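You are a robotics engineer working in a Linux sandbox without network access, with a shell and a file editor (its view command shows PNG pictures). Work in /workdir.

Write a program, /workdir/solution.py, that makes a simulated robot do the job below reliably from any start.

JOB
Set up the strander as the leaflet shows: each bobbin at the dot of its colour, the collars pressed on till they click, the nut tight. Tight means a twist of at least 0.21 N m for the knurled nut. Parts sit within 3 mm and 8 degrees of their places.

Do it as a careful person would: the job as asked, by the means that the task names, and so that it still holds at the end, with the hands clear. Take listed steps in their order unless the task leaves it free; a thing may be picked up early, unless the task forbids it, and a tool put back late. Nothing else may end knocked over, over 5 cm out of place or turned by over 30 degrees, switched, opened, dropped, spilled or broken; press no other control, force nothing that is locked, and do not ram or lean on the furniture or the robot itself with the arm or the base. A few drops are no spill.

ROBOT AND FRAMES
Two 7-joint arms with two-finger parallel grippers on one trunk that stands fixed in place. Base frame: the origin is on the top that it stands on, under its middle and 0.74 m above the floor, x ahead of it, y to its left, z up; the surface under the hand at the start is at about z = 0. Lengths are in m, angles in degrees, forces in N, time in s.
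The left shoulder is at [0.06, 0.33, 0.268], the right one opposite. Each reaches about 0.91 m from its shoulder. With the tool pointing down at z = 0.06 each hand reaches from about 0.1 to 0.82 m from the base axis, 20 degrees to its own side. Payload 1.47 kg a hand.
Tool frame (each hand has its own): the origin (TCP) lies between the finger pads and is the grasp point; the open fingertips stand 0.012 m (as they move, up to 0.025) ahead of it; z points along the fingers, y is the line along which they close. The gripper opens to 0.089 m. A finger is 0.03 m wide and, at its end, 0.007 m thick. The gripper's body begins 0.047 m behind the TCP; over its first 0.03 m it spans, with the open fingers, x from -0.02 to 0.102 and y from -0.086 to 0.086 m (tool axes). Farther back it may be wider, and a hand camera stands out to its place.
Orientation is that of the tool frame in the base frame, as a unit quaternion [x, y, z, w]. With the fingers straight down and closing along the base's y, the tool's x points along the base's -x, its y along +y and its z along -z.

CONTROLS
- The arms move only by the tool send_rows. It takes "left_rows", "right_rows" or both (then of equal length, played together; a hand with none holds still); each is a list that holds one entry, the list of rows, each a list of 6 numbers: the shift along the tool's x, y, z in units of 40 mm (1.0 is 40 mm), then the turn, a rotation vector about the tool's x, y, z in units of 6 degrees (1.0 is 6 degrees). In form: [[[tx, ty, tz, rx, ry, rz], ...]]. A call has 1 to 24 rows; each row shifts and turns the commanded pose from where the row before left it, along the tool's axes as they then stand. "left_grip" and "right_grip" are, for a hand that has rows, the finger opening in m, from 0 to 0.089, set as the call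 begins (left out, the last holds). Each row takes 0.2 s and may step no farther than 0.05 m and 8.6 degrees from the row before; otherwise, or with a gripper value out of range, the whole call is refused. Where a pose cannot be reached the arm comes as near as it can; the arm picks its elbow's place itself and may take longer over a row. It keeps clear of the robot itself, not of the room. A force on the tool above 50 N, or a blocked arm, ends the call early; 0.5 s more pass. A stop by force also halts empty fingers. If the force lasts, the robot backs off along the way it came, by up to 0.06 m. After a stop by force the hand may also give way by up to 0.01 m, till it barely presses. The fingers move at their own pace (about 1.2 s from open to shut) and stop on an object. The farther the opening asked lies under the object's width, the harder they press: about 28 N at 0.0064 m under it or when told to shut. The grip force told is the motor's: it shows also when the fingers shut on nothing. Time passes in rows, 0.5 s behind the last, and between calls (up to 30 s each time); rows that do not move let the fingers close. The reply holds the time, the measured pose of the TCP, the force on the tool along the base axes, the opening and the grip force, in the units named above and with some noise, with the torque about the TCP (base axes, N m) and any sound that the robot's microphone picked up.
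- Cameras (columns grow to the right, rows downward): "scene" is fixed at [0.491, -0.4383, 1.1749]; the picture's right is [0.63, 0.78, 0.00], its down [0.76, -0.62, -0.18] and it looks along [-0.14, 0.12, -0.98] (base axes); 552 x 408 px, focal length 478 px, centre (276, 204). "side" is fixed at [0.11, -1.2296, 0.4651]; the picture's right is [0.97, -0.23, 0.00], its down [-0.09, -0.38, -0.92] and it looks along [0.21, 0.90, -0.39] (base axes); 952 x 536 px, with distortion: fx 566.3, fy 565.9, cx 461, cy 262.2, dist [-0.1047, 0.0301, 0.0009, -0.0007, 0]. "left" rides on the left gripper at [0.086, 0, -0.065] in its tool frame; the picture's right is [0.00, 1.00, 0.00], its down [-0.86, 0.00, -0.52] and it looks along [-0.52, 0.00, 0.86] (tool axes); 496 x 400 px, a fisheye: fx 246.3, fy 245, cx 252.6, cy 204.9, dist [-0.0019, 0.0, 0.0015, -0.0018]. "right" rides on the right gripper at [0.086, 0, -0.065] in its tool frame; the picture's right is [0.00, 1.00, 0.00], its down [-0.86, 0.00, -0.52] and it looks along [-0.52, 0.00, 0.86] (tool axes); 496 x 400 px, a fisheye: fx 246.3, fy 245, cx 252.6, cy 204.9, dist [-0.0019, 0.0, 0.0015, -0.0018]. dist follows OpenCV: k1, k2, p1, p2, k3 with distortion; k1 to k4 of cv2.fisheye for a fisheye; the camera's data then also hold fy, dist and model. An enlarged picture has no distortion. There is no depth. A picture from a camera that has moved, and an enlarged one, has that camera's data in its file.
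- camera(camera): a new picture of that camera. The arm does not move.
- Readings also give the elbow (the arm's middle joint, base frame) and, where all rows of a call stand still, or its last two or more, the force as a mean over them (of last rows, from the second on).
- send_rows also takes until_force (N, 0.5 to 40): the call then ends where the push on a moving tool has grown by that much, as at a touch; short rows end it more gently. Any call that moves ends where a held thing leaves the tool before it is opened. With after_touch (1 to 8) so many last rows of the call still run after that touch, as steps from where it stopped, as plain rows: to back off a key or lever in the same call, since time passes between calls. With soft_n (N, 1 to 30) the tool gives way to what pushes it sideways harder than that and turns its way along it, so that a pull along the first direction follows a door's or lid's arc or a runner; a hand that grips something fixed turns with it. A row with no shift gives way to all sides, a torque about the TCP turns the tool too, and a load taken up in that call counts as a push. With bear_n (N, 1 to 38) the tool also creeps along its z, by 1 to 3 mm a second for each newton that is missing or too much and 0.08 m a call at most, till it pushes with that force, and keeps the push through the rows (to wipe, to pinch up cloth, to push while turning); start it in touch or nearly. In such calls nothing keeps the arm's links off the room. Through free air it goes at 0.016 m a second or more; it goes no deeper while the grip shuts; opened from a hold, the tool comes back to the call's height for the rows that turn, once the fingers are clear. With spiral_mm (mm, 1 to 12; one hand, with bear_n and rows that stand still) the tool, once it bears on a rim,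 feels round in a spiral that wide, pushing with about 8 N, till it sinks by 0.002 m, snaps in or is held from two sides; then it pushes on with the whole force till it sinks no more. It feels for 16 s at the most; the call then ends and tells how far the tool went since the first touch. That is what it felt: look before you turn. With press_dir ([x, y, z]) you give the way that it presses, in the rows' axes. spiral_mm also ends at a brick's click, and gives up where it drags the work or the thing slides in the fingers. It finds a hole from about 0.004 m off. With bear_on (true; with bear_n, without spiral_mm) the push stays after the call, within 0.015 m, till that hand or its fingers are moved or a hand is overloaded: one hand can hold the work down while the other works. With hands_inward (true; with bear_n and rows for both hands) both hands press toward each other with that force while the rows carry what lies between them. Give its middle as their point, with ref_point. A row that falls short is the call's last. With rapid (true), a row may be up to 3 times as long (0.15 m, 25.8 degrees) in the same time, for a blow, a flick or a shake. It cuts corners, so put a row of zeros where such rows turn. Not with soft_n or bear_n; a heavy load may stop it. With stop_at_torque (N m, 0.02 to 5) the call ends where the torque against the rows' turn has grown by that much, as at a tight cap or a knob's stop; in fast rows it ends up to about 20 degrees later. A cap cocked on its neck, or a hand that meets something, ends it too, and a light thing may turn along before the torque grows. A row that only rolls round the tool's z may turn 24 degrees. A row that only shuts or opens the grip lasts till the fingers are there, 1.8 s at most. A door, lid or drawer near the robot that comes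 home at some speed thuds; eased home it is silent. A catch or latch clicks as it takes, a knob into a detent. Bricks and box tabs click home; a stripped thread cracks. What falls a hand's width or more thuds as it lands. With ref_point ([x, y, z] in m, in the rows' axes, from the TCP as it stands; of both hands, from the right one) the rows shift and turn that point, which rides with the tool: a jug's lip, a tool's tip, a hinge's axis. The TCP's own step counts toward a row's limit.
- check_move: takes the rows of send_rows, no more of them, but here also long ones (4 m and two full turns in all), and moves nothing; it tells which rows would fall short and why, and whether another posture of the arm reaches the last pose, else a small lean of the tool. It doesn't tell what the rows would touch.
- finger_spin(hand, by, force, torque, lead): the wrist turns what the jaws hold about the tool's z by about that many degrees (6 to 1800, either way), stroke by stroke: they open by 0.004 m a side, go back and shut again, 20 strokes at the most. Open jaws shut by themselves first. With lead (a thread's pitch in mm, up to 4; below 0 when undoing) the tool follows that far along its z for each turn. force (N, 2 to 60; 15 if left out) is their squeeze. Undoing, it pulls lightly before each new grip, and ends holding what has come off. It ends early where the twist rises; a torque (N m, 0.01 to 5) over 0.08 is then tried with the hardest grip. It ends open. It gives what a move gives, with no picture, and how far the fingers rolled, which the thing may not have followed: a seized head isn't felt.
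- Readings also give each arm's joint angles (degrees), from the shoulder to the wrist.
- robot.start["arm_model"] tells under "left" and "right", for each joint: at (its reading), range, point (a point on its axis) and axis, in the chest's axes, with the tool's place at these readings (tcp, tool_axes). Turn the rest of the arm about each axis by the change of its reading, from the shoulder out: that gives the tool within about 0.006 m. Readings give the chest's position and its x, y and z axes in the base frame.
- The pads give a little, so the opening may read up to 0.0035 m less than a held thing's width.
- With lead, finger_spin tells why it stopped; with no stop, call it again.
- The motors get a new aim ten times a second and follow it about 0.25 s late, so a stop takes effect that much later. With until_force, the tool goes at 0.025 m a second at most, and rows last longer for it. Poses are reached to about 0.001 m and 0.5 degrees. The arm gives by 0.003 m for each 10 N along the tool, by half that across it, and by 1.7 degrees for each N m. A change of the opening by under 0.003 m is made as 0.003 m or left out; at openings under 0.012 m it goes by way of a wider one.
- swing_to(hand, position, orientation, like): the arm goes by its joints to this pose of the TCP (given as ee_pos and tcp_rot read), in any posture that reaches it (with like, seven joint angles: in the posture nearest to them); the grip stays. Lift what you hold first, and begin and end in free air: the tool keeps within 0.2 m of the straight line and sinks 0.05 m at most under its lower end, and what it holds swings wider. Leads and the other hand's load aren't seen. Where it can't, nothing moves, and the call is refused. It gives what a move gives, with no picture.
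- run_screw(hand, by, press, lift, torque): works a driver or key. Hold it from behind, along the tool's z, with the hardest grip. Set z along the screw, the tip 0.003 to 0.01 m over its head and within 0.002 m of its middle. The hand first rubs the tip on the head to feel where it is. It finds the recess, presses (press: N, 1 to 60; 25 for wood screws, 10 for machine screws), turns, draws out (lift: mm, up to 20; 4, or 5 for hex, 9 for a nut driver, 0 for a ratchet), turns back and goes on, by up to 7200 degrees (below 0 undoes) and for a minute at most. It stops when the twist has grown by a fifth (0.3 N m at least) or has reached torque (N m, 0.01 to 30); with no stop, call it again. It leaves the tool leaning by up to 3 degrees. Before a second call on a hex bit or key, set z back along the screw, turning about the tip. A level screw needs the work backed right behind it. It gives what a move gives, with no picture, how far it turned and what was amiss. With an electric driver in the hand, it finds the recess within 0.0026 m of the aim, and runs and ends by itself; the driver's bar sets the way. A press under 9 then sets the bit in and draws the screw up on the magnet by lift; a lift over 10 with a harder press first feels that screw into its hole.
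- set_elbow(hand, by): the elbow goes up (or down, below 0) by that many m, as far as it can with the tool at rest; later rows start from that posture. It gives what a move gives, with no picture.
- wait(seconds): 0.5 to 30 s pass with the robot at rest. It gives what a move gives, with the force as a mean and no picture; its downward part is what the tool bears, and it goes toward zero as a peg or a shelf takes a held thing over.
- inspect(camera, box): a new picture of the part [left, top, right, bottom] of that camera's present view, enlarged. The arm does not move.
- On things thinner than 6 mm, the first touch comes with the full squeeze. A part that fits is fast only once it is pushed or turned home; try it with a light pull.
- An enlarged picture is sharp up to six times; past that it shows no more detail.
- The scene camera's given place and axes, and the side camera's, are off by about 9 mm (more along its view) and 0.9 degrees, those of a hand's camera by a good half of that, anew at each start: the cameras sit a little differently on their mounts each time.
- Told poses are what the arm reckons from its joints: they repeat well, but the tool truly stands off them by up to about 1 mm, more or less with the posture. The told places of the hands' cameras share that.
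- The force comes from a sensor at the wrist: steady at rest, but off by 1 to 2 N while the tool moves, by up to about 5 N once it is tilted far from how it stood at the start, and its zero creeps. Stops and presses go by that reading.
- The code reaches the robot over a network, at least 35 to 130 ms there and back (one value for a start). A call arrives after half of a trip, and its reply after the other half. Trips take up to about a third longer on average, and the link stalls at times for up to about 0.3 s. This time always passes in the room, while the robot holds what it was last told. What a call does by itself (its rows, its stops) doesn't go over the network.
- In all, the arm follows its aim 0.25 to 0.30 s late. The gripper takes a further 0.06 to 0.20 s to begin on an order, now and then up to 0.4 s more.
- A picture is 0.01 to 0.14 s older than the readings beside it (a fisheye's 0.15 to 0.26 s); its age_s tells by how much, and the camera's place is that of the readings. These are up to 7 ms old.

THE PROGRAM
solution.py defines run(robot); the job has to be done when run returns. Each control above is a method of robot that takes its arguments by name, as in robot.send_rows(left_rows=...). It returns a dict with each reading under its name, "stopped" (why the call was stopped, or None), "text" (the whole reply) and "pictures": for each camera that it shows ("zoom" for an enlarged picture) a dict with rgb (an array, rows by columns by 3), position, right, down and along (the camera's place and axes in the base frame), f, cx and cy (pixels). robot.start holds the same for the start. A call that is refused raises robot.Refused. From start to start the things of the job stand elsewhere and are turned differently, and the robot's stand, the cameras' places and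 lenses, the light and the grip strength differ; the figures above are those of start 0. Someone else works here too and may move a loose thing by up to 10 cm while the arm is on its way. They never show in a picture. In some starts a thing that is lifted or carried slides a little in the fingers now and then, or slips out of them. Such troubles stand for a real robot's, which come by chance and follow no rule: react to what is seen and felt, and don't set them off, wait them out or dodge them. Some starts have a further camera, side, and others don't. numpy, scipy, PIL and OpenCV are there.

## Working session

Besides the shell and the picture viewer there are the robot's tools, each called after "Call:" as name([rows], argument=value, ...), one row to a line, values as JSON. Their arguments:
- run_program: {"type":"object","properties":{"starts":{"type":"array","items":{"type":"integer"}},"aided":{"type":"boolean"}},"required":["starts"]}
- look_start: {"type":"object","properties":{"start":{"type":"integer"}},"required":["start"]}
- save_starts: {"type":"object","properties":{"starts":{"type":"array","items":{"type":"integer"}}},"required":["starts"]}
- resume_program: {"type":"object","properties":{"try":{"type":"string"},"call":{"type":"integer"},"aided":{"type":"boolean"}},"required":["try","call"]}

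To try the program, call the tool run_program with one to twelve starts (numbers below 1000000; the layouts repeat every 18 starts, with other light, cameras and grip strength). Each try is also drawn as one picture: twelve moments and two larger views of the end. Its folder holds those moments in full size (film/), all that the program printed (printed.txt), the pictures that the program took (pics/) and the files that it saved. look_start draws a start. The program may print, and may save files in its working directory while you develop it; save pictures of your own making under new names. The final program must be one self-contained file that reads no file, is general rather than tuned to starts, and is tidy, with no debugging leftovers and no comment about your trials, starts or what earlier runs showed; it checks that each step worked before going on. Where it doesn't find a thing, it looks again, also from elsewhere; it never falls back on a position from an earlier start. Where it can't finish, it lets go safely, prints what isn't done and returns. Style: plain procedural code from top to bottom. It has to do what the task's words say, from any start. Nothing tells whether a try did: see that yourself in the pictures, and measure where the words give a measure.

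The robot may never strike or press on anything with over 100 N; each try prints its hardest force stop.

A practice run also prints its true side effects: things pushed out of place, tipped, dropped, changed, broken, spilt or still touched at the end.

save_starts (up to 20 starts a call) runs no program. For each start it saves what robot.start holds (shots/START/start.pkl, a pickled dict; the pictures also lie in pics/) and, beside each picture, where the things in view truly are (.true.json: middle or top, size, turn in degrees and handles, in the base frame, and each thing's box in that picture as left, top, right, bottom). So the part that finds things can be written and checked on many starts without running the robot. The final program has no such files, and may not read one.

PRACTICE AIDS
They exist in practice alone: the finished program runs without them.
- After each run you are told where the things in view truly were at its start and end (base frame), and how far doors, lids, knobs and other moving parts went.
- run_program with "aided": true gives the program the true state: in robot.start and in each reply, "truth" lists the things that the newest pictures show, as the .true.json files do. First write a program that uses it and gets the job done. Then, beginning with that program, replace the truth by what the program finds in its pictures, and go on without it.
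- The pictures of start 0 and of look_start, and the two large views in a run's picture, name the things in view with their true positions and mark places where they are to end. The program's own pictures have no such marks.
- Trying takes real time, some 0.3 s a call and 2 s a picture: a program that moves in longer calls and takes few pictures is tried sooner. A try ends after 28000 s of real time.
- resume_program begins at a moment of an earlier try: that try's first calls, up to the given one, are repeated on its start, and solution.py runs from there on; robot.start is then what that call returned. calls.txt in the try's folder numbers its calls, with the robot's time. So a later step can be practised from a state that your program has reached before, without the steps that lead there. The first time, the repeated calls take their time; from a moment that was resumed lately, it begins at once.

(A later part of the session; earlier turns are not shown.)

```bash
cd /workdir; cat src/c_room.py
```

```text
# ---------------------------------------------------------------- what stands on the bench

def column(centre, radius, top):
    """An upright body, as its ground plan and its height."""
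    return centre[:2] + radius * level(np.arange(0, 360, 10))[:, :2], top


def block(centre, yaw, along, across, top):
    corners = np.array([[along[i], across[j], 0] for i, j in ((0, 0), (1, 0), (1, 1), (0, 1))])
    return centre[:2] + (corners @ yawed(yaw).T)[:, :2], top


def spindle(number):
    return job.strander.centre + SPINDLE_RING * level(job.strander.yaw + 30 + 60 * number)


def part_frames(part, places=None):
    """The part's own frame, or what it would be at rows of [x, y, z, yaw]."""
    shape, places = KINDS[part.kind], np.r_[part.foot, part.yaw] if places is None else places
    axes = yawed(places[..., 3]) @ Rotation.from_euler("y", part.pitch, degrees=True).as_matrix()
    middle = places[..., :3] + UP * stature(part) / 2
    return middle - axes[..., 2] * shape.height / 2, axes


def stature(part):
    return 2 * KINDS[part.kind].radius if part.pitch == LYING else KINDS[part.kind].height


def part_bodies(part):
    shape, z = KINDS[part.kind], part.foot[2]
    if part.pitch == LYING:
        ends, sides = np.outer((shape.height / 2, shape.radius), (-1, 1))
        return [block(part.foot, part.yaw, ends, sides, z + stature(part))]
    if part.kind == "plate":
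        return [column(part.foot, shape.radius, z + 0.007), column(part.foot, 0.015, z + shape.height)]
    bodies = [column(part.foot, shape.radius, z + shape.height)]
    if part.kind == "bridge":
        ends = (-BRIDGE_HALF_LENGTH, BRIDGE_HALF_LENGTH)
        bodies.append(block(part.foot, part.yaw, ends, (-0.012, 0.012), z + shape.height))
    return bodies


def floor_at(points):
    """The height of the flat ground under these points: the disc, the strander's base or the bench."""
    local = np.abs((points - job.strander.centre) @ yawed(job.strander.yaw))[..., :2]
    return np.select([length(local) < DISC_RADIUS, (local < BASE_HALF).all(-1)], [DISC_Z, BASE_Z], 0.0)


def fixed_bodies():
    """The strander with what is on it, the leaflet, and the robot's feet."""
    centre, yaw = job.strander.centre, job.strander.yaw
    bodies = [block(centre, yaw, *np.outer(BASE_HALF, (-1, 1)), BASE_Z), column(centre, DISC_RADIUS, DISC_Z),
              column(centre, 0.012, 0.125), column(centre, 0.008, 0.163)]
    bolts = placed(grid((-0.145, 0.145), (-0.055, 0.055), [0]), (centre, yawed(yaw)))
    bodies += [column(bolt, 0.006, 0.018) for bolt in bolts]
    bodies += [column(spindle(number), 0.006, 0.105) for number in range(6)]
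    bodies += [column(centre + side * POST_OFFSET * level(yaw), 0.008, 0.207) for side in (-1, 1)]
    for part in job.seated:
        bodies += part_bodies(part)
    foot, facing, sides = job.leaflet.foot, job.leaflet.yaw, (-BOARD_WIDTH / 2, BOARD_WIDTH / 2)
    for share in np.arange(0, 1, 1 / 16):
        depth = (share * BOARD_RUN - 0.003, BOARD_FOOT)
        bodies.append(block(foot, facing, depth, sides, (share + 1 / 16) * BOARD_RISE))
    for shoulder in job.shoulder.values():
        bodies += [column(shoulder, 0.066, 0.015), column(shoulder, 0.052, 0.33)]
    return bodies + [column(np.zeros(3), 0.052, 0.06), block(np.zeros(3), 0, (-0.12, 0.05), (-0.03, 0.03), 0.12),
                     column(np.array([-0.04, 0]), 0.03, 2.0)]


def hide(seen, view, points, bodies, margin=0.004):
    """Clear in the mask of a flattened view what these bodies cover."""
    corner, step, z = points[0, 0, :2], points[0, 1, 0] - points[0, 0, 0], points[0, 0, 2]
    covered = np.zeros(seen.shape, np.uint8)
    for plan, top in bodies:
        if top > z:
            stretch = (view.position[2] - z) / max(view.position[2] - top, 0.02)
            plan = np.r_[plan, view.position[:2] + (plan - view.position[:2]) * stretch]
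        elif top < z - 0.012:
            continue
        cv2.fillConvexPoly(covered, cv2.convexHull(np.int32((plan - corner) / step + 0.5)), 1)
    seen &= cv2.dilate(covered, np.uint8(ring(0, margin, step))) == 0


# ---------------------------------------------------------------- finding things

def strander_in(view):
    """(score, centre, yaw) of the best match for a grey disc between two blue wings."""
    step = 0.004
    image, points, seen = flatten(view, (0.4, 0.0), 0.03, 0.6, step)
    tints = tint(image)
    grey = zone_mean(likeness(tints, "disc", 1.5) * seen, ring(0, 0.115, step))
    blue = likeness(tints, "base", 2) * seen
    beyond = ring(0.125, 0.18, step)
    offsets = grid(*[(np.arange(len(beyond)) - len(beyond) // 2) * step] * 2)[:, ::-1]
    best = (0.0, None, None)
    for yaw in range(0, 180, 4):
        wings = (np.abs(offsets @ yawed(yaw)[:2, :2]) < (0.16, 0.07)).all(1).reshape(beyond.shape) & beyond
        score = grey * zone_mean(blue, wings)
        if score.max() > best[0]:
            best = (float(score.max()), points.reshape(-1, 3)[score.argmax()] * (1, 1, 0), yaw)
    return best


def dot_places(centre, yaw):
    return centre + DOT_RING * level(yaw + 30 + 60 * np.arange(6)) + DISC_Z * UP


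def dots_in(view):
    """The dots that this view shows, as (number, pixel, colour)."""
    around = np.arange(0, 360, 10)
    one_dot = np.concatenate([circle(radius, 0, around) for radius in (0.0102, 0.0114)])
    disc = np.concatenate([circle(0.0105, DISC_Z, around[::2], place * (1, 1, 0)) for place in dot_places(0, 0)]
                          + [circle(DISC_RADIUS, DISC_Z, around)])
    start = np.r_[job.strander.centre, job.strander.yaw]
    rough, _ = fit_outline(view, disc, upright_frames, start, (0.008, 0.008, 0.004, 2))
    dots = []
    for number, place in enumerate(dot_places(rough[:3], rough[3])):
        fine, share = fit_outline(view, one_dot, upright_frames, np.r_[place, 0], (0.001, 0.001, 0.0005, 0))
        image, _, seen = flatten(view, fine, fine[2], 0.005, 0.001)
        if share > 0.9 and seen.all():
            dots.append((number, project(view, fine[:3]), np.median(image.reshape(-1, 3), 0)))
    return dots


def find_leaflet(views):
    """Fit the leaning board, which stands along one side of the strander, to the paper; tell if it fits."""
    def on_board(sideways, upward):
        return np.array([(share * BOARD_RUN, y, share * BOARD_RISE + 0.003) for y, share in grid(sideways, upward)])

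    edge = BOARD_WIDTH / 2
    across, rising = np.linspace(-edge + 0.01, edge - 0.01, 14), np.linspace(0.03, 0.9, 7)
    inside = np.r_[on_board(across, [0.02, 0.06]), on_board([-edge + 0.005, edge - 0.005], rising),
                   on_board(across[1::3], rising[1:])]
    outside = np.r_[on_board([-edge - 0.008, edge + 0.008], rising), grid([-0.008, -0.02], across, [0])]
    points = np.r_[inside, outside]
    weights = np.r_[np.ones(len(inside)), np.full(len(outside), -1.5)]
    papers = [likeness(tint(view.image), "paper") for view in views]

    def score(guesses, progress):
        places = placed(points, (guesses * (1, 1, 0), yawed(guesses[:, 2])))
        total = 0.0
        for view, paper in zip(views, papers):
            pixels = project(view, places)
            found = sample(cv2.GaussianBlur(paper, (0, 0), 4 - 3 * progress), pixels)
            total = total + ((found - 0.25) * in_sight(view, places, pixels)) @ weights
        return total

    sides = job.strander.yaw + np.array([90, -90])
    guesses = [best_guess(score, np.r_[(job.strander.centre + 0.2 * level(side))[:2], side], (0.04, 0.04, 8))
               for side in sides]
    scores = score(np.array(guesses), 1.0)
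    x, y, yaw = guesses[scores.argmax()]
    job.leaflet = SimpleNamespace(foot=np.array([x, y, 0.0]), yaw=yaw)
    job.wall_yaw = sides[scores.argmax()]
    return scores.max() > 8


def note_bench(view):
    """Add the bare wood in this view to the map of the bench."""
    image, points, seen = flatten(view, (0.4, 0.0), 0.0, 1.0, 0.01)
    wood = np.uint8(seen & (likeness(tint(image), "wood", 1.3) > 0.4))
    job.bench_points = points
    job.bench = job.bench | cv2.morphologyEx(wood, cv2.MORPH_OPEN, np.ones((3, 3), np.uint8))


def on_bench(points):
    """Which points lie over the bench and clear of its edges."""
    whole = cv2.morphologyEx(job.bench, cv2.MORPH_CLOSE, np.uint8(ring(0, 0.05, 0.01)))
    cells = np.clip(np.int32((points - job.bench_points[0, 0]) / 0.01 + 0.5), 0, len(whole) - 1)
    return cv2.erode(whole, np.uint8(ring(0, 0.02, 0.01)))[cells[..., 1], cells[..., 0]] > 0


def wall_body():
    """The wall stands behind the leaflet, where the bench ends."""
    centre, backward = job.strander.centre, level(job.wall_yaw)
    plan, _ = block(job.leaflet.foot, job.leaflet.yaw, (0, BOARD_FOOT), (-BOARD_WIDTH / 2, BOARD_WIDTH / 2), 0)
    behind = ((plan - centre[:2]) @ backward[:2]).max()
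    bench = (job.bench_points[job.bench > 0] - centre) @ backward
    while np.count_nonzero(np.abs(bench - behind - 0.015) < 0.005) > 12:
        behind += 0.005
    return block(centre, job.wall_yaw, (behind, 2.0), (-2.0, 2.0), 2.0)


def new_part(kind, foot, yaw=0.0, colour=None, pitch=UPRIGHT):
    """A part: foot is the point under its middle, and the top of a lying one points along its yaw."""
    return SimpleNamespace(kind=kind, colour=colour, foot=np.array(foot, float), yaw=float(yaw), pitch=pitch,
                           place=None, setbacks=0)


def name_of(part):
    return f"{part.colour} {part.kind}" if part.colour else part.kind


def is_round(part):
    return KINDS[part.kind].symmetry == 24


def same_place(part, another):
    return part.kind == another.kind and apart(part.foot, another.foot) < 1.8 * KINDS[part.kind].radius


def peaks(score, points, least, spacing):
    """The points where the score is highest in its surroundings, the best first."""
    score = score.copy()
    while score.max() > least:
        point = points.reshape(-1, 3)[score.argmax()]
        score[apart(points, point) < spacing] = 0
        yield point


def parts_in(view, centre, half):
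    """The upright loose parts in a square of the bench, and a test for whether a part has left its place."""
    step, bodies, found = 0.0015, fixed_bodies(), []
    layers = {}
    for z in (0.05, 0.018):
        image, points, seen = flatten(view, centre, z, half, step)
        hide(seen, view, points, bodies)
        seen &= apart(points, view.position) < 1.25 * (view.position[2] - z)
        layers[z] = (tint(image), points, seen)

    tints, points, seen = layers[0.05]
    core = zone_mean(np.clip((115 - lightness(tints)) / 30, 0, 1) * seen, ring(0, 0.011, step))
    for colour in BOBBIN_COLOURS:
        face = zone_mean(likeness(tints, colour, 1.3) * seen, ring(0.0155, 0.0215, step))
        for point in peaks(face * core, points, 0.55, 0.05):
            found.append(new_part("bobbin", point * (1, 1, 0), colour=colour))

    tints, points, seen = layers[0.018]
    free = seen.copy()
    hide(free, view, points, [body for part in found for body in part_bodies(part)], 0.002)
    yellow = free & (likeness(tints, "bridge", 1.3) > 0.3)
    light = np.log(lightness(tints) + 10)
    boss = ring(0.014, 0.02, step)
    hole = zone_mean(light, boss) - zone_mean(light, ring(0, 0.01, step))
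    for point in peaks(zone_mean(yellow, boss) ** 2 * np.tanh(hole / 0.2), points, 0.5, 0.16):
        bar = points[yellow & (np.abs(apart(points, point) - 0.06) < 0.03)] - point
        along = level(2 * bearing(bar)).sum(0)
        if length(along) * step ** 2 > 0.0012:
            found.append(new_part("bridge", point * (1, 1, 0), bearing(along) / 2))
    for point in peaks(zone_mean(likeness(tints, "plate", 1.3) * free, ring(0.017, 0.042, step)), points, 0.45, 0.09):
        found.append(new_part("plate", (point + (point - view.position) * 0.013 / view.position[2]) * (1, 1, 0)))
    hide(free, view, points, [body for part in found for body in part_bodies(part)], 0.002)
    wood = zone_mean(likeness(tints, "wood", 2), ring(0.018, 0.026, step))
    orange, brass = likeness(tints, "collar", 1.3), likeness(tints, "nut")
    steel = np.maximum(likeness(tints, "die", 1.3), np.clip((tints[..., 2] - 150) / 30, 0, 1))
    for kind, colour, contrast in (("collar", orange, 0.3), ("nut", brass, 0.4), ("die", steel, 1.0)):
        face = ring(0.0065, KINDS[kind].radius - 0.0015, step)
        hole = zone_mean(light, face) - zone_mean(light, ring(0, 0.003, step))
        score = zone_mean(colour * free, face) * np.tanh(hole / contrast) * np.clip(wood / 0.35, 0, 1)
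        found += [new_part(kind, point * (1, 1, 0)) for point in peaks(score, points, 0.4, 0.022)]

    def is_gone(part):
        tints, points, seen = layers[0.05 if part.kind == "bobbin" else 0.018]
        radius, shown = KINDS[part.kind].radius, seen if part.kind == "bobbin" else free
        under = apart(points, part.foot) < radius
        moved = any(name_of(new) == name_of(part) and apart(new.foot, part.foot) < 0.13 for new in found)
        if np.count_nonzero(under & shown) * step ** 2 < 2.9 * radius ** 2:
            return moved and part.kind != "collar"
        return moved or np.ptp(np.log(lightness(tints[under]) + 10)) < 0.5

    return found, is_gone


def fit_part(view, part, spread):
    """[x, y, z, yaw] of an upright part near where it is expected, and the share of its edges that shows."""
    yaw = part.yaw
    if part.kind == "plate":
        image, points, _ = flatten(view, part.foot, part.foot[2] + 0.006, 0.042, 0.001)
        eyelets = (np.abs(apart(points, part.foot) - EYELET_RING) < 0.005) * np.maximum(tint(image)[..., 2] - 110, 0)
        yaw = bearing((eyelets[..., None] * level(6 * bearing(points - part.foot))).sum((0, 1))) / 6
    edges = outline(part.kind, bearing(view.position - part.foot) - yaw)
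    spread = (*spread, {"plate": 2, "bridge": 1}.get(part.kind, 0))
    return fit_outline(view, edges, upright_frames, np.r_[part.foot, yaw], spread)


def fit_pose(view, part, spread):
    """How sharply a round part's edges show, and the part, moved to fit the picture the same way up."""
    origin, axes = part_frames(part)
    edges, start = whole_outline(part.kind, (view.position - origin) @ axes), np.r_[part.foot, part.yaw]
    spread = (spread, spread, 0, 5000 * spread * (part.pitch == LYING))
    fit, _ = fit_outline(view, edges, lambda places: part_frames(part, places), start, spread, 0.02)
    narrow, wide = (steps_across(view, edges, part_frames(part, fit[None]), 1, reach) for reach in (1, 4))
    grain = np.median(length(cv2.GaussianBlur(view.image[2:] - view.image[:-2], (0, 0), 1)))
    sureness = np.tanh(np.maximum(narrow - wide / 4 - grain, 0) / 5).mean()
    return sureness, new_part(part.kind, fit[:3], fit[3], part.colour, part.pitch)


def pose_in(view, part):
    """How sure it is, and how a round part stands or lies near where it is thought to be.

    Only the nut shows which end is its top; any other part is taken to point the way that it was thought to.
    """
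    radius, step = KINDS[part.kind].radius, 0.001
    image, points, _ = flatten(view, part.foot, part.foot[2] + radius, radius + 0.018, step)
    odd = zone_mean(oddness(image, np.ones(image.shape[:2], bool), 255), ring(0, 1.2 * radius, step))
    odd[apart(points, part.foot) > 0.009] = -1
    middle = np.r_[points[odd >= odd.max() - 0.02].mean(0)[:2], part.foot[2]]
    poses = [(0, UPRIGHT if part.pitch == LYING else part.pitch)]
    poses += [(part.yaw + turn, LYING) for turn in range(-90, 90, 30)]
    if part.kind == "nut":
        poses += [(yaw + 180, UPSIDE_DOWN - pitch) for yaw, pitch in poses]
    rough = [fit_pose(view, new_part(part.kind, foot, yaw, part.colour, pitch), 0.002)
             for foot in (part.foot, middle) for yaw, pitch in poses]
    return max((fit_pose(view, guess, 0.0006) for _, guess in rough), key=lambda fit: fit[0])


def strays_in(view, centre, wanted):
    """Patches of a part's colour that nothing known explains, on the bench or on the strander, the likeliest first.

    Each is told as a part that has toppled away from the centre.
    """
    radius, step, scores, places = KINDS[wanted.kind].radius, 0.002, [], []
    colour, patch = wanted.colour or wanted.kind, ring(0, radius, step)
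    bodies = fixed_bodies() + [body for part in job.loose for body in part_bodies(part)]
    for floor in (0.0, BASE_Z, DISC_Z):
        image, points, seen = flatten(view, centre, floor + radius, 0.22, step)
        hide(seen, view, points, [body for body in bodies if floor < body[1] < 1], 0.003)
        seen &= (floor_at(points) == floor) & (on_bench(points) | (floor > 0))
        odd = oddness(image, seen, 3 * len(patch))
        tinged = zone_mean(odd * likeness(tint(image), colour, 2), patch)
        scores.append(zone_mean(odd, patch) * np.clip(tinged / 0.2, 0, 1 + tinged))
        places.append(points - radius * UP)
    return [new_part(wanted.kind, foot, bearing(foot - centre), wanted.colour, LYING)
            for foot in peaks(np.array(scores), np.array(places), 0.45, 2.5 * radius)]
```

```bash
cd /workdir; cat src/f_work.py
```

```text
# ---------------------------------------------------------------- choosing how to carry a part

def upright_grips(kind):
    """The ways to hold a standing part, as stances in its own frame and ordered by heading, and their prices."""
    shape = KINDS[kind]
    heading, lean, on_pad = grid(np.arange(0, 360, 15), LEANS, [-0.011, -0.006, 0, 0.006, 0.011]).T
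    height = shape.tips + (0.015 + on_pad * np.sign(lean)) * np.abs(np.sin(np.radians(lean)))
    anchor = np.column_stack([on_pad, 0 * lean, np.full(len(lean), fingertip(shape.width))])
    position = np.outer(height, UP) - np.einsum("nij,nj->ni", tool_axes(heading, lean), anchor)
    prices = (lean / 15) ** 2 + (on_pad / 0.007) ** 4 + (150 * (height - shape.tips)) ** 2
    if kind == "bridge":
        off_line = np.abs(wrap(heading, 180))
        prices = np.where((off_line <= 15) & (lean >= -30), prices + off_line / 15, np.inf)
    return np.column_stack([position, heading, lean]), np.where(height < shape.height - 0.005, prices, np.inf)


def side_grips(kind):
    """The same for a toppled part; the fingers' corners clear the bench whether it lies or stands."""
    shape = KINDS[kind]
    heading, lying_lean = grid([0, 180], SIDE_LEANS).T
    lean = lying_lean + LYING * level(heading)[:, 0]
    steep, flat = np.cos(np.radians(lean)), np.abs(np.sin(np.radians(lean)))
    past_axis = np.minimum(shape.radius - 0.002 - 0.015 * np.abs(steep), 0.007 * flat)
    off_middle = np.maximum(0.002 + 0.015 * flat - shape.height / 2, -0.007 * np.abs(steep)) * np.clip(3 * steep, -1, 1)
    tips = np.column_stack([past_axis, 0 * lean, shape.height / 2 + off_middle])
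    position = tips - tool_axes(heading, lean)[..., 2] * fingertip(shape.width)
    return np.column_stack([position, heading, lean]), np.abs(lying_lean) / 40


def grips_for(part):
    return side_grips(part.kind) if part.pitch else upright_grips(part.kind)


def holding(part, grips, turn=0):
    """The stances of a tool that has these grips on a part."""
    origin, axes = part_frames(part, np.r_[part.foot, part.yaw + turn])
    heading, lean = grips[..., 3:4], grips[..., 4:]
    lean = wrap(lean - part.pitch * np.cos(np.radians(heading)))
    return np.concatenate([origin + grips[..., :3] @ axes.T, heading + part.yaw + turn, lean], -1)


def grip_on(frame, hand):
    """The tool's stance in a part's frame."""
    (origin, axes), (position, hand_axes) = frame, tool(hand)
    return stance_of(((position - origin) @ axes, axes.T @ hand_axes))


def headroom(part):
    """How far the hand goes straight up from a grip on this part, with it or without it."""
    shape = KINDS[part.kind]
    if part.place is not None:
        return max(shape.entry - shape.seat, shape.height - shape.tips) + 0.02
    return CARRY_Z + 0.003


def wide_open(part):
    return KINDS[part.kind].width + 0.01


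def grip_costs(hand, part, prices, maps, grips=None):
    stances = holding(part, grips_for(part)[0] if grips is None else grips)
    return stance_costs(hand, stances, prices, wide_open(part), headroom(part), maps)


def however_turned(costs, kind):
    """For each grip, the least cost of the grips that are the same on a part that is turned."""
    symmetry = KINDS[kind].symmetry
    return np.tile(costs.reshape(symmetry, -1).min(0), symmetry)


def gap_to(part, hand):
    """How near a part comes to the axis of this hand's shoulder."""
    return apart(placed(part_points(part.kind), part_frames(part)), job.shoulder[hand]).min()


def free_spots(part, heights):
    """Places on the bench with room for a part, those on its way to the strander first."""
    inner = cv2.erode(job.bench, np.uint8(ring(0, 0.03, 0.01)))
    corner, spots = job.bench_points[0, 0, :2], []
    yaws = np.arange(0, 180, 30) if part.kind == "bridge" else [0]
    for foot, yaw in itertools.product(job.bench_points[::5, ::5][inner[::5, ::5] > 0], yaws):
        points = placed(part_points(part.kind), (foot, yawed(yaw)))
        cells = np.clip(np.int32((points[:, :2] - corner) / 0.01 + 0.5), 0, len(inner) - 1)
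        if inner[cells[:, 1], cells[:, 0]].all() and overlap(heights, points) <= 0:
            spots.append(new_part(part.kind, foot, yaw, part.colour))
    return sorted(spots, key=lambda spot: apart(spot.foot, part.foot) + 1.5 * apart(spot.foot, job.strander.centre))


def plan(parts, seat):
    """The best (part, hand, costs by grip, goal): to the seat, or first to a spot that is handier."""
    kind, (grips, prices) = seat.kind, grips_for(seat)
    upright = np.where((np.abs(grips[:, 4]) <= STEEPEST_SEATING) & (prices < 5), prices, np.inf)
    maps = {hand: height_maps(hand) for hand in HANDS}
    seating = {hand: however_turned(grip_costs(hand, seat, upright, maps[hand]), kind) for hand in HANDS}
    takes = []
    for part, hand in itertools.product(parts, HANDS):
        variety = seat.setbacks * (job.random.random(len(prices)) + 2 * job.random.random())
        hemmed_in = np.inf if gap_to(part, other(hand)) < PARKED_RADIUS + MARGINS[1] else 0
        takes.append((part, hand, grip_costs(hand, part, prices + variety + hemmed_in, height_maps(hand, part))))
    best = min(((part, hand, costs + seating[hand], seat) for part, hand, costs in takes), key=lambda way: way[2].min())
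    part, hand, taking = min(takes, key=lambda take: take[2].min())
    least = taking.min() + min(costs.min() for costs in seating.values()) + RELAY_PRICE
    if best[2].min() > least:
        handy = however_turned(np.where(taking < taking.min() + 3, RELAY_PRICE, np.inf), kind)
        for spot in free_spots(part, maps[hand][-1])[:200]:
            costs = taking + however_turned(grip_costs(hand, spot, handy, maps[hand]), kind)
            if costs.min() < best[2].min():
                costs += min(grip_costs(then, spot, seating[then], maps[then]).min() for then in HANDS)
            if costs.min() < best[2].min():
                best = (part, hand, costs, spot)
            if best[2].min() < least + 1:
                break
    return best


def plan_righting(part):
    """The like for a toppled part: to a spot with a quarter turn toward upright, or first to one where that can be."""
    (grips, prices), maps = grips_for(part), {hand: height_maps(hand, part) for hand in HANDS}
    turns = range(0, 360, 30) if part.pitch == UPSIDE_DOWN else [0]
    twins = [new_part(part.kind, part.foot, part.yaw + turn, part.colour, part.pitch) for turn in turns]
    takes = [(twin, hand, grip_costs(hand, twin, prices + job.random.random(len(prices)), maps[hand]))
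             for twin, hand in itertools.product(twins, HANDS)]
    erecting = np.where(np.abs(grips[:, 4]) <= max(SIDE_LEANS), RELAY_PRICE, np.inf)
    best = (part, HANDS[0], np.full(len(grips), np.inf), None)
    for spot in free_spots(part, maps[min(takes, key=lambda take: take[2].min())[1]][-1])[:120:3]:
        off_robot = apart(spot.foot, np.clip(spot.foot, job.shoulder["right"], job.shoulder["left"]))
        price = 4 * apart(spot.foot, part.foot) + 12 * max(0.25 - off_robot, 0)
        for pitch, yaw in itertools.product({part.pitch - LYING, LYING}, range(0, 360, 30)):
            goal = new_part(part.kind, spot.foot, yaw, part.colour, pitch)
            putting = {hand: grip_costs(hand, goal, price, maps[hand], grips) for hand in HANDS}
            onward = min((costs + erecting).min() for costs in putting.values()) if pitch else 0
            ways = [(twin, hand, costs + putting[hand] + onward, goal) for twin, hand, costs in takes]
            best = min([best, *ways], key=lambda way: way[2].min())
    part.yaw = best[0].yaw
    return part, *best[1:]


def find(seat):
    """A loose part for this seat, just seen from above; one that has fallen comes first."""
    unvisited = list(lookouts())
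    for _ in range(len(unvisited) + 10):
        known = like(seat)
        fallen = [part for part in known if part.pitch or (is_round(part) and part.foot[2] > BASE_Z / 2)]
        if fallen:
            part, seen = fallen[0], examine(fallen[0])
        elif known:
            part, hand, costs, _ = plan(known, seat)
            heading = holding(part, grips_for(part)[0])[costs.argmin(), 3]
            look_at(part.foot, 0.27, heading=heading, preferred=[hand] if np.isfinite(costs.min()) else HANDS)
            seen = next((new for new in like(seat) if new is not part and apart(new.foot, part.foot) < 0.015), None)
            in_doubt = seat.setbacks if seen else any(listed is part for listed in job.loose)
            if in_doubt and is_round(part):
                seen = examine(seen or part) or seen
        elif unvisited:
            with contextlib.suppress(Setback):
                search(seat, unvisited.pop(0))
            continue
        else:
            break
        strike_off(part)
        if seen:
            return seen
        unvisited.insert(0, part.foot)
    raise Setback(f"the {name_of(seat)} is not to be found")


# ---------------------------------------------------------------- taking and setting down

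def part_close_up(hand, kind, frame):
    (origin, axes), shape = frame, KINDS[kind]
    radius = 0.07 if kind == "bridge" else shape.radius + 0.014
    return close_up(hand, origin + axes[:, 2] * shape.height * 0.7, radius)


def measure(hand, part, spread):
    """[x, y, z, yaw] of a part near where it is expected, from a close-up; None if it is not there."""
    view = part_close_up(hand, part.kind, part_frames(part))
    if part.pitch:
        sureness, seen = fit_pose(view, part, 0.0006)
        return np.r_[seen.foot, seen.yaw] if sureness > 0.25 else None
    fit, share = fit_part(view, part, spread)
    return fit if share > 0.6 else None


def grasp(hand, part, stance):
    """Go straight down to a stance and shut the fingers on the part."""
    width = KINDS[part.kind].width
    if move(hand, [stance], 0.005, until_force=6):
        raise Setback(f"the fingers met something beside the {name_of(part)}")
    set_jaws(hand, width - 0.008)
    if abs(jaws(hand) - width) > 0.0035:
        set_jaws(hand, wide_open(part))
        raise Setback(f"the fingers missed the {name_of(part)}")


def hold(hand, part):
    """Note that a hand holds a part that it has centred between its fingers."""
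    position, axes = tool(hand)
    part.foot = part.foot + axes[:, 1] * ((position - part.foot) @ axes[:, 1]) * (1, 1, 0)
    job.held = SimpleNamespace(hand=hand, part=part, grip=grip_on(part_frames(part), hand))


def take(hand, part, costs):
    """Pick a part off the bench by the cheapest grip that the arm can get to, drawing it from under the arm's base."""
    rise, maps = headroom(part), height_maps(hand, part)
    park(other(hand))
    set_jaws(hand, wide_open(part))
    grips, _ = grips_for(part)
    grip = grips[go_to_best(hand, holding(part, grips), costs, rise, maps)]
    fit = measure(hand, part, (0.002, 0.002, 0))
    if fit is None or apart(fit, part.foot) > 0.006:
        raise Setback(f"the {name_of(part)} is not where it was")
    turn = part.yaw - fit[3] if part.kind == "plate" else 0
    part.foot, part.yaw = fit[:3], fit[3]
    stance = holding(part, grip, turn)
    glide(hand, [raised(stance, rise)], 0.001)
    if not in_reach(hand, np.linspace(raised(stance, rise), stance, 4)):
        raise Setback(f"the {hand} hand does not reach down to the {name_of(part)}")
    grasp(hand, part, stance)
    strike_off(part)
    hold(hand, part)
    if gap_to(part, hand) < OVERHANG_RADIUS + MARGINS[-1]:
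        points = placed(part_points(part.kind), part_frames(part))
        shifts = grid(*[np.arange(-0.06, 0.061, 0.005)] * 2, [0.008])
        shift = shifts[(length(shifts) + 5 * np.maximum(overlap(maps[-1], points + shifts[:, None]), 0)).argmin()]
        glide(hand, [raised(stance, shift[2]), stance + np.r_[shift, 0, 0]])
    lift(hand, stance[2] + rise)
    if not is_round(part):
        check_grip()


def touch_stances(point):
    """Stances in which the shut fingertips touch a point from above."""
    heading, lean = grid(np.arange(0, 360, 15), np.arange(-50, 51, 10)).T
    edge = np.column_stack([-0.015 * np.sign(lean), 0 * lean, np.full(len(lean), fingertip(0.0))])
    return np.column_stack([point - np.einsum("nij,nj->ni", tool_axes(heading, lean), edge), heading, lean])


def slide_out(part):
    """Draw a part out of a nook with the shut fingertips on its top; a lying one best lengthwise, lest it roll."""
    shape, (_, prices) = KINDS[part.kind], grips_for(part)
    maps, ways = {hand: height_maps(hand, part) for hand in HANDS}, []
    offsets = shape.radius * grid([-0.5, 0], [-0.5, 0, 0.5], [0]) * (part.pitch != LYING)
    for turn, distance in grid(np.arange(0, 360, 30), [0.03, 0.06, 0.09]):
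        direction, rolling = part.yaw + turn, (part.pitch == LYING) * abs(level(turn)[1])
        shifts = np.linspace(0, distance, 7)[:, None] * level(direction)
        track = placed(part_points(part.kind), part_frames(part)) + shifts[1:, None]
        if all(overlap(maps[hand][0], track).max() > 0.001 for hand in HANDS):
            continue
        end = new_part(part.kind, part.foot + shifts[-1], part.yaw, part.colour, part.pitch)
        then = min(grip_costs(hand, end, np.where(prices < 3, prices, np.inf), maps[hand]).min() for hand in HANDS)
        touches = placed(offsets, (part.foot + stature(part) * UP, yawed(direction)))
        stances = np.concatenate([touch_stances(touch) for touch in touches])
        off_centre = np.repeat(length(offsets / shape.radius - (-0.5, 0, 0)), len(stances) // len(offsets))
        for hand in HANDS:
            costs = then + 20 * distance + 8 * rolling + (stances[:, 4] / 30) ** 2 + 3 * off_centre
            for shift in shifts[::2]:
                costs = stance_costs(hand, stances + np.r_[shift, 0, 0], costs, 0.0, 0.05, maps[hand])
            ways.append((costs.min(), hand, stances, costs, shifts[-1]))
    cost, hand, stances, costs, shift = min(ways, key=lambda way: way[0], default=[np.inf] * 5)
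    if not np.isfinite(cost):
        raise Setback(f"no hand can get at the {name_of(part)}")
    park(other(hand))
    set_jaws(hand, 0.0)
    stance = stances[go_to_best(hand, stances, costs, 0.05, maps[hand])]
    glide(hand, [raised(stance, 0.02)], 0.001)
    if abs(lower(hand, stance)) > 0.004:
        raise Setback(f"the {name_of(part)} is not under the fingertips")
    position, axes = job.aim[hand]
    bear_down(hand, 5, [STILL] + rows_along(job.aim[hand], [stance_of((position + shift, axes))], 0.005))
    part.foot = part.foot + shift
    lift(hand, stance[2] + 0.05)


def check_grip():
    """See how the part sits in the fingers now."""
    hand, part, grip = job.held.hand, job.held.part, job.held.grip
    shape, (position, axes) = KINDS[part.kind], tool(hand)
    if abs(jaws(hand) - shape.width) > 0.0035:
        raise Setback(f"the {name_of(part)} is no longer between the pads")
    own = axes @ tool_axes(grip[3], grip[4]).T
    foot = position - own @ grip[:3]

    def frames_for(guesses):
        tipped = Rotation.from_rotvec(np.outer(guesses[:, 2], axes[:, 1]), degrees=True).as_matrix()
        turned = tipped @ own @ yawed(guesses[:, 3])
        slid = guesses[:, :2] @ np.array([-UP, axes[:, 1]])
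        return foot + slid + (shape.tips + 0.006) * (own[:, 2] - turned[..., 2]), turned

    def fit_within(slide, tip, turn):
        spread = (slide, 0.0005, tip, 0 if is_round(part) else turn)
        return fit_outline(view, edges, frames_for, np.zeros(4), spread, 0.002)

    view = part_close_up(hand, part.kind, (foot, own))
    edges = outline(part.kind, bearing((view.position - foot) @ own))
    kept, slipped = fit_within(0.0007, 0.7, 0.3), fit_within(0.003, 2, 2 if part.kind == "plate" else 0.3)
    fit, share = kept if kept[1] > slipped[1] else slipped
    if share < 0.65:
        fit, share = fit_within(0.003, 6, 4)
    if share < 0.5:
        raise Setback(f"the {name_of(part)} sits askew in the fingers")
    origin, turned = frames_for(np.where(np.abs(fit) > (0.001, 0.001, 2, 1), fit, 0)[None])
    job.held.grip = grip_on((origin[0], turned[0]), hand)


def bear_down(hand, force, rows=(STILL,) * 3, **options):
    """Push straight down with a force through these rows; tell what was felt and heard."""
    reply = send(hand, list(rows), bear_n=force, press_dir=(-UP @ tool(hand)[1]).tolist(), **options)
    job.aim[hand] = tool(hand)
    return reply["text"]


def lower(hand, home, force=5):
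    """Go down toward a stance, giving way sideways, till something bears; tell how far above it that is."""
    below = stance_of(job.aim[hand])
    below[2] = home[2] - 0.004
    move(hand, [below], 0.003, until_force=force, soft_n=2)
    job.aim[hand] = tool(hand)
    return tool(hand)[0][2] - home[2]


def slide_on(hand, seat, home):
    """Lower the held part on to its seat, feeling for the way in if it catches; tell if it got there."""
    travel = KINDS[seat.kind].entry - KINDS[seat.kind].seat
    glide(hand, [raised(home, 0.005 + travel)], 0.0005)
    left = lower(hand, home)
    if left > travel - 0.004:
        bear_down(hand, 8, spiral_mm=4)
        left = lower(hand, home)
    if 0.004 < left < travel - 0.004:
        left = lower(hand, home, 10)
    return left < 0.004


def carry(goal):
    """Bring the held part over a goal, turned as suits the arm."""
    hand, grip, maps = job.held.hand, job.held.grip, height_maps(job.held.hand)
    turns = np.zeros(1) if goal.pitch else np.arange(0, 360, 360 / KINDS[goal.kind].symmetry)
    stances = np.array([holding(goal, grip, turn) for turn in turns])
    costs = stance_costs(hand, stances, turning(hand, stances), wide_open(goal), headroom(goal), maps)
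    load = (part_points(goal.kind) - 0.01 * UP - grip[:3]) @ tool_axes(grip[3], grip[4])
    goal.yaw += turns[go_to_best(hand, stances, costs, headroom(goal), maps, load)]


def release(goal):
    hand, home = job.held.hand, holding(goal, job.held.grip)
    set_jaws(hand, wide_open(goal))
    job.held = None
    lift(hand, home[2] + headroom(goal))


def set_down(spot):
    """Set the held part down on the bench."""
    carry(spot)
    hand, home = job.held.hand, holding(spot, job.held.grip)
    glide(hand, [raised(home, 0.02)])
    if lower(hand, home) > 0.015:
        raise Setback(f"something is in the way of the {name_of(spot)}")
    job.loose.append(spot)
    release(spot)


def put_on(seat):
    """Put the held part on its seat."""
    hand = job.held.hand
    seat.foot = seat.place + job.strander.shift[hand]
    carry(seat)
    for _ in range(4):
        grip = job.held.grip
        check_grip()
        if np.abs(wrap(job.held.grip[3:] - grip[3:])).max() > 5:
            carry(seat)
            continue
        home = holding(seat, job.held.grip)
        glide(hand, [raised(home, headroom(seat))])
        if slide_on(hand, seat, home):
            return release(seat)
        lift(hand, home[2] + headroom(seat))
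    raise Setback(f"the {name_of(seat)} does not go on")


def is_seated(hand, seat, sunk=0.0):
    """Whether a close-up shows the part on its seat, or so far under it."""
    part = new_part(seat.kind, seat.place + job.strander.shift[hand] - sunk * UP, seat.yaw)
    fit = measure(hand, part, (0.0007, 0.0007, 0.002))
    return fit is not None and apart(fit, part.foot) < 0.0025 and abs(fit[2] - part.foot[2]) < 0.0025


def turning(hand, stances):
    """The price of turning the hand to these stances."""
    return np.abs(wrap(stances[:, 3] - stance_of(job.aim[hand])[3])) / 360


def press_home(hand, collar):
    """Press a collar down with the shut fingertips, easing off what pushes sideways; tell if it clicked."""
    top = collar.place + job.strander.shift[hand] + (KINDS["collar"].height + 0.001) * UP
    maps, stances = height_maps(hand), touch_stances(top)
    costs = stance_costs(hand, stances, (stances[:, 4] / 8) ** 2 + turning(hand, stances), 0.0, 0.02, maps)
    set_jaws(hand, 0.0)
    stance = stances[go_to_best(hand, stances, costs, 0.02, maps)]
    glide(hand, [raised(stance, 0.004)], 0.001)
    unloaded, clicked = force_on(hand), False
    for push in (10, 18, 25, 30, 34, 38):
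        position, axes = job.aim[hand]
        eased = position + (force_on(hand) - unloaded) * (1, 1, 0) * SIDEWAYS_GIVE
        easing = rows_along(job.aim[hand], [stance_of((eased, axes))], 0.01)
        clicked = "snap" in bear_down(hand, push, easing + [STILL] * 2)
        if clicked:
            break
    lift(hand, stance[2] + 0.02)
    return clicked


def reach_for(seat, dearest):
    """Bring an open hand over the part on a seat; tell the hand and its stance for a grip of at most this price."""
    (grips, prices), rise = grips_for(seat), headroom(seat)
    prices = np.where(prices <= dearest, prices, np.inf)
    maps = {hand: height_maps(hand) for hand in HANDS}
    costs = {hand: grip_costs(hand, seat, prices, maps[hand]) for hand in HANDS}
    hand = min(HANDS, key=lambda hand: costs[hand].min() + (hand in job.parked))
    seat.foot = seat.place + job.strander.shift[hand]
    stances = holding(seat, grips)
    park(other(hand))
    set_jaws(hand, wide_open(seat))
    return hand, stances[go_to_best(hand, stances, costs[hand] + turning(hand, stances), rise, maps[hand])]


def pull_at(collar):
    """Try a collar that did not click with a light pull; one that comes off is taken to be upside down."""
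    hand, stance = reach_for(collar, 5)
    glide(hand, [raised(stance, 0.02)], 0.001)
    grasp(hand, collar, stance)
    hold(hand, new_part("collar", collar.foot, stance[3], pitch=UPSIDE_DOWN))
    fast = "force" in (move(hand, [raised(stance, 0.008)], 0.001, until_force=5, soft_n=2) or "")
    if fast:
        set_jaws(hand, wide_open(collar))
        job.held = None
    lift(hand, stance[2] + headroom(collar))
    if not fast:
        raise Setback("the collar does not click this way up")


def tighten(nut):
    """Run the nut down its thread till the twist has risen."""
    hand, stance = reach_for(nut, 0)
    glide(hand, [stance], 0.0005)
    for _ in range(8):
        reply = call("finger_spin", hand=hand, by=1800, lead=THREAD_PITCH_MM, torque=NUT_TORQUE)
        job.aim[hand] = tool(hand)
        if reply["stopped"]:
            break
    lift(hand, stance[2] + headroom(nut))
    if "torque asked" not in (reply["stopped"] or "") or not is_seated(hand, nut, THREAD_TRAVEL):
        raise Setback("the nut is not tight")
    nut.foot[2] -= THREAD_TRAVEL


def fill(seat):
    """Bring a part to its seat unless it is there, by way of other spots if need be; tell which hand saw it."""
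    if seat.setbacks:
        hand = hover(seat.place, 0.24, 30)
        depths = np.linspace(0, THREAD_TRAVEL, 3) if seat.kind == "nut" else [0.0]
        if any(is_seated(hand, seat, sunk) for sunk in depths):
            return hand
    for _ in range(8):
        part = find(seat)
        part, hand, costs, goal = plan_righting(part) if part.pitch else plan([part], seat)
        if not np.isfinite(costs.min()):
            slide_out(part)
            continue
        take(hand, part, costs)
        if goal is not seat:
            set_down(goal)
            continue
        put_on(seat)
        if not is_seated(hand, seat):
            raise Setback(f"the {name_of(seat)} is not on its seat")
        return hand
    raise Setback(f"the {name_of(seat)} does not come within reach")


def mount(seat):
    hand = fill(seat)
    if seat.kind == "collar" and not press_home(hand, seat):
        pull_at(seat)
    if seat.kind == "nut":
        tighten(seat)
    job.seated.append(seat)


def recover():
    """Put down what a hand still holds, or look where it has fallen."""
    if not job.held:
        return
    hand, part, grip = job.held.hand, job.held.part, job.held.grip
    stance = stance_of(tool(hand))
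    part.yaw += stance[3] - holding(part, grip)[3]
    part.foot = (part.foot + stance[:3] - holding(part, grip)[:3]) * (1, 1, 0)
    if abs(jaws(hand) - KINDS[part.kind].width) > 0.0035:
        job.held = None
        set_jaws(hand, wide_open(part))
        return search(part, part.foot)
    maps, spots = height_maps(hand), []
    points = placed(part_points(part.kind), part_frames(part))
    if overlap(maps[0], points) <= 0.001 and on_bench(points).all():
        spots.append((grip_costs(hand, part, 0, maps, grip[None])[0], part))
    for spot, yaw in itertools.product(free_spots(part, maps[-1])[:60], range(0, 360, 60)):
        spot = new_part(part.kind, spot.foot, spot.yaw + yaw * is_round(part), part.colour, part.pitch)
        price = job.random.random() + 4 * apart(spot.foot, part.foot)
        spots.append((grip_costs(hand, spot, price, maps, grip[None])[0], spot))
    if not spots:
        raise Setback(f"there is no room to put the {name_of(part)} down")
    set_down(min(spots, key=lambda spot: spot[0])[1])


def new_seat(kind, place, yaw=0.0, colour=None):
    seat = new_part(kind, place + KINDS[kind].seat * UP, yaw, colour)
    seat.place = seat.foot.copy()
    return seat


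def seats_by_step():
    """The leaflet's steps, each as the seats that it fills."""
    centre, yaw = job.strander.centre, job.strander.yaw
    return [[new_seat("bobbin", spindle(number), colour=colour) for colour, number in spindles_by_colour().items()],
            [new_seat("collar", spindle(number)) for number in range(6)],
            [new_seat("plate", centre, yaw + 30)], [new_seat("nut", centre)],
            [new_seat("bridge", centre, yaw)], [new_seat("die", centre)]]


def prepare():
    """Learn where things are and what is to be done."""
    get_bearings()
    for hand in sorted(HANDS, key=lambda hand: apart(job.shoulder[hand], job.strander.centre)):
        park(other(hand))
        calibrate(hand)
    take_stock()
    job.steps = seats_by_step()


def assemble():
    """Fill the seats step by step; a seat that keeps giving trouble waits till the others of its step are filled."""
    for step in job.steps:
        while step:
            seat = step[0]
            try:
                recover()
                mount(seat)
                step.pop(0)
            except job.mishaps as mishap:
                seat.setbacks += 1
                if seat.setbacks > MOST_SETBACKS:
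                    raise
                print(f"Trying again: {mishap}.")
                if seat.setbacks % 2 == 0:
                    step.append(step.pop(0))


def withdraw():
    """Let go of what is still held, low over something that bears it, and take the hands away."""
    with contextlib.suppress(*job.mishaps):
        recover()
    if job.held:
        hand, stance = job.held.hand, stance_of(job.aim[job.held.hand])
        lower(hand, raised(stance, -stance[2]))
        set_jaws(hand, wide_open(job.held.part))
        job.held = None
    for hand in sorted(job.aim, key=lambda hand: hand in job.parked):
        try:
            park(hand)
        except job.mishaps:
            with contextlib.suppress(*job.mishaps):
                lift(hand, PARK_Z)


def run(robot):
    chest = np.array(robot.start["chest position"])
    vars(job).update(
        robot=robot, readings=dict(robot.start), random=np.random.default_rng(0),
        mishaps=(Setback, robot.Refused, ValueError, IndexError, cv2.error),
        shoulder={hand: chest + robot.start["arm_model"][hand]["point"][0] for hand in HANDS},
        mount={hand: np.zeros(6) for hand in HANDS}, gain={}, lens={}, aim={}, parked=set(), snags=[],
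        bench=0, wall=None, dots=[], loose=[], seated=[], held=None, steps=None)
    try:
        prepare()
        assemble()
        print("The strander is set up.")
    except job.mishaps as mishap:
        undone = [name_of(seat) for step in job.steps for seat in step] if job.steps else ["all of the job"]
        print(f"Giving up: {mishap}. Not done: {', '.join(undone)}.")
    if job.wall:
        withdraw()
```

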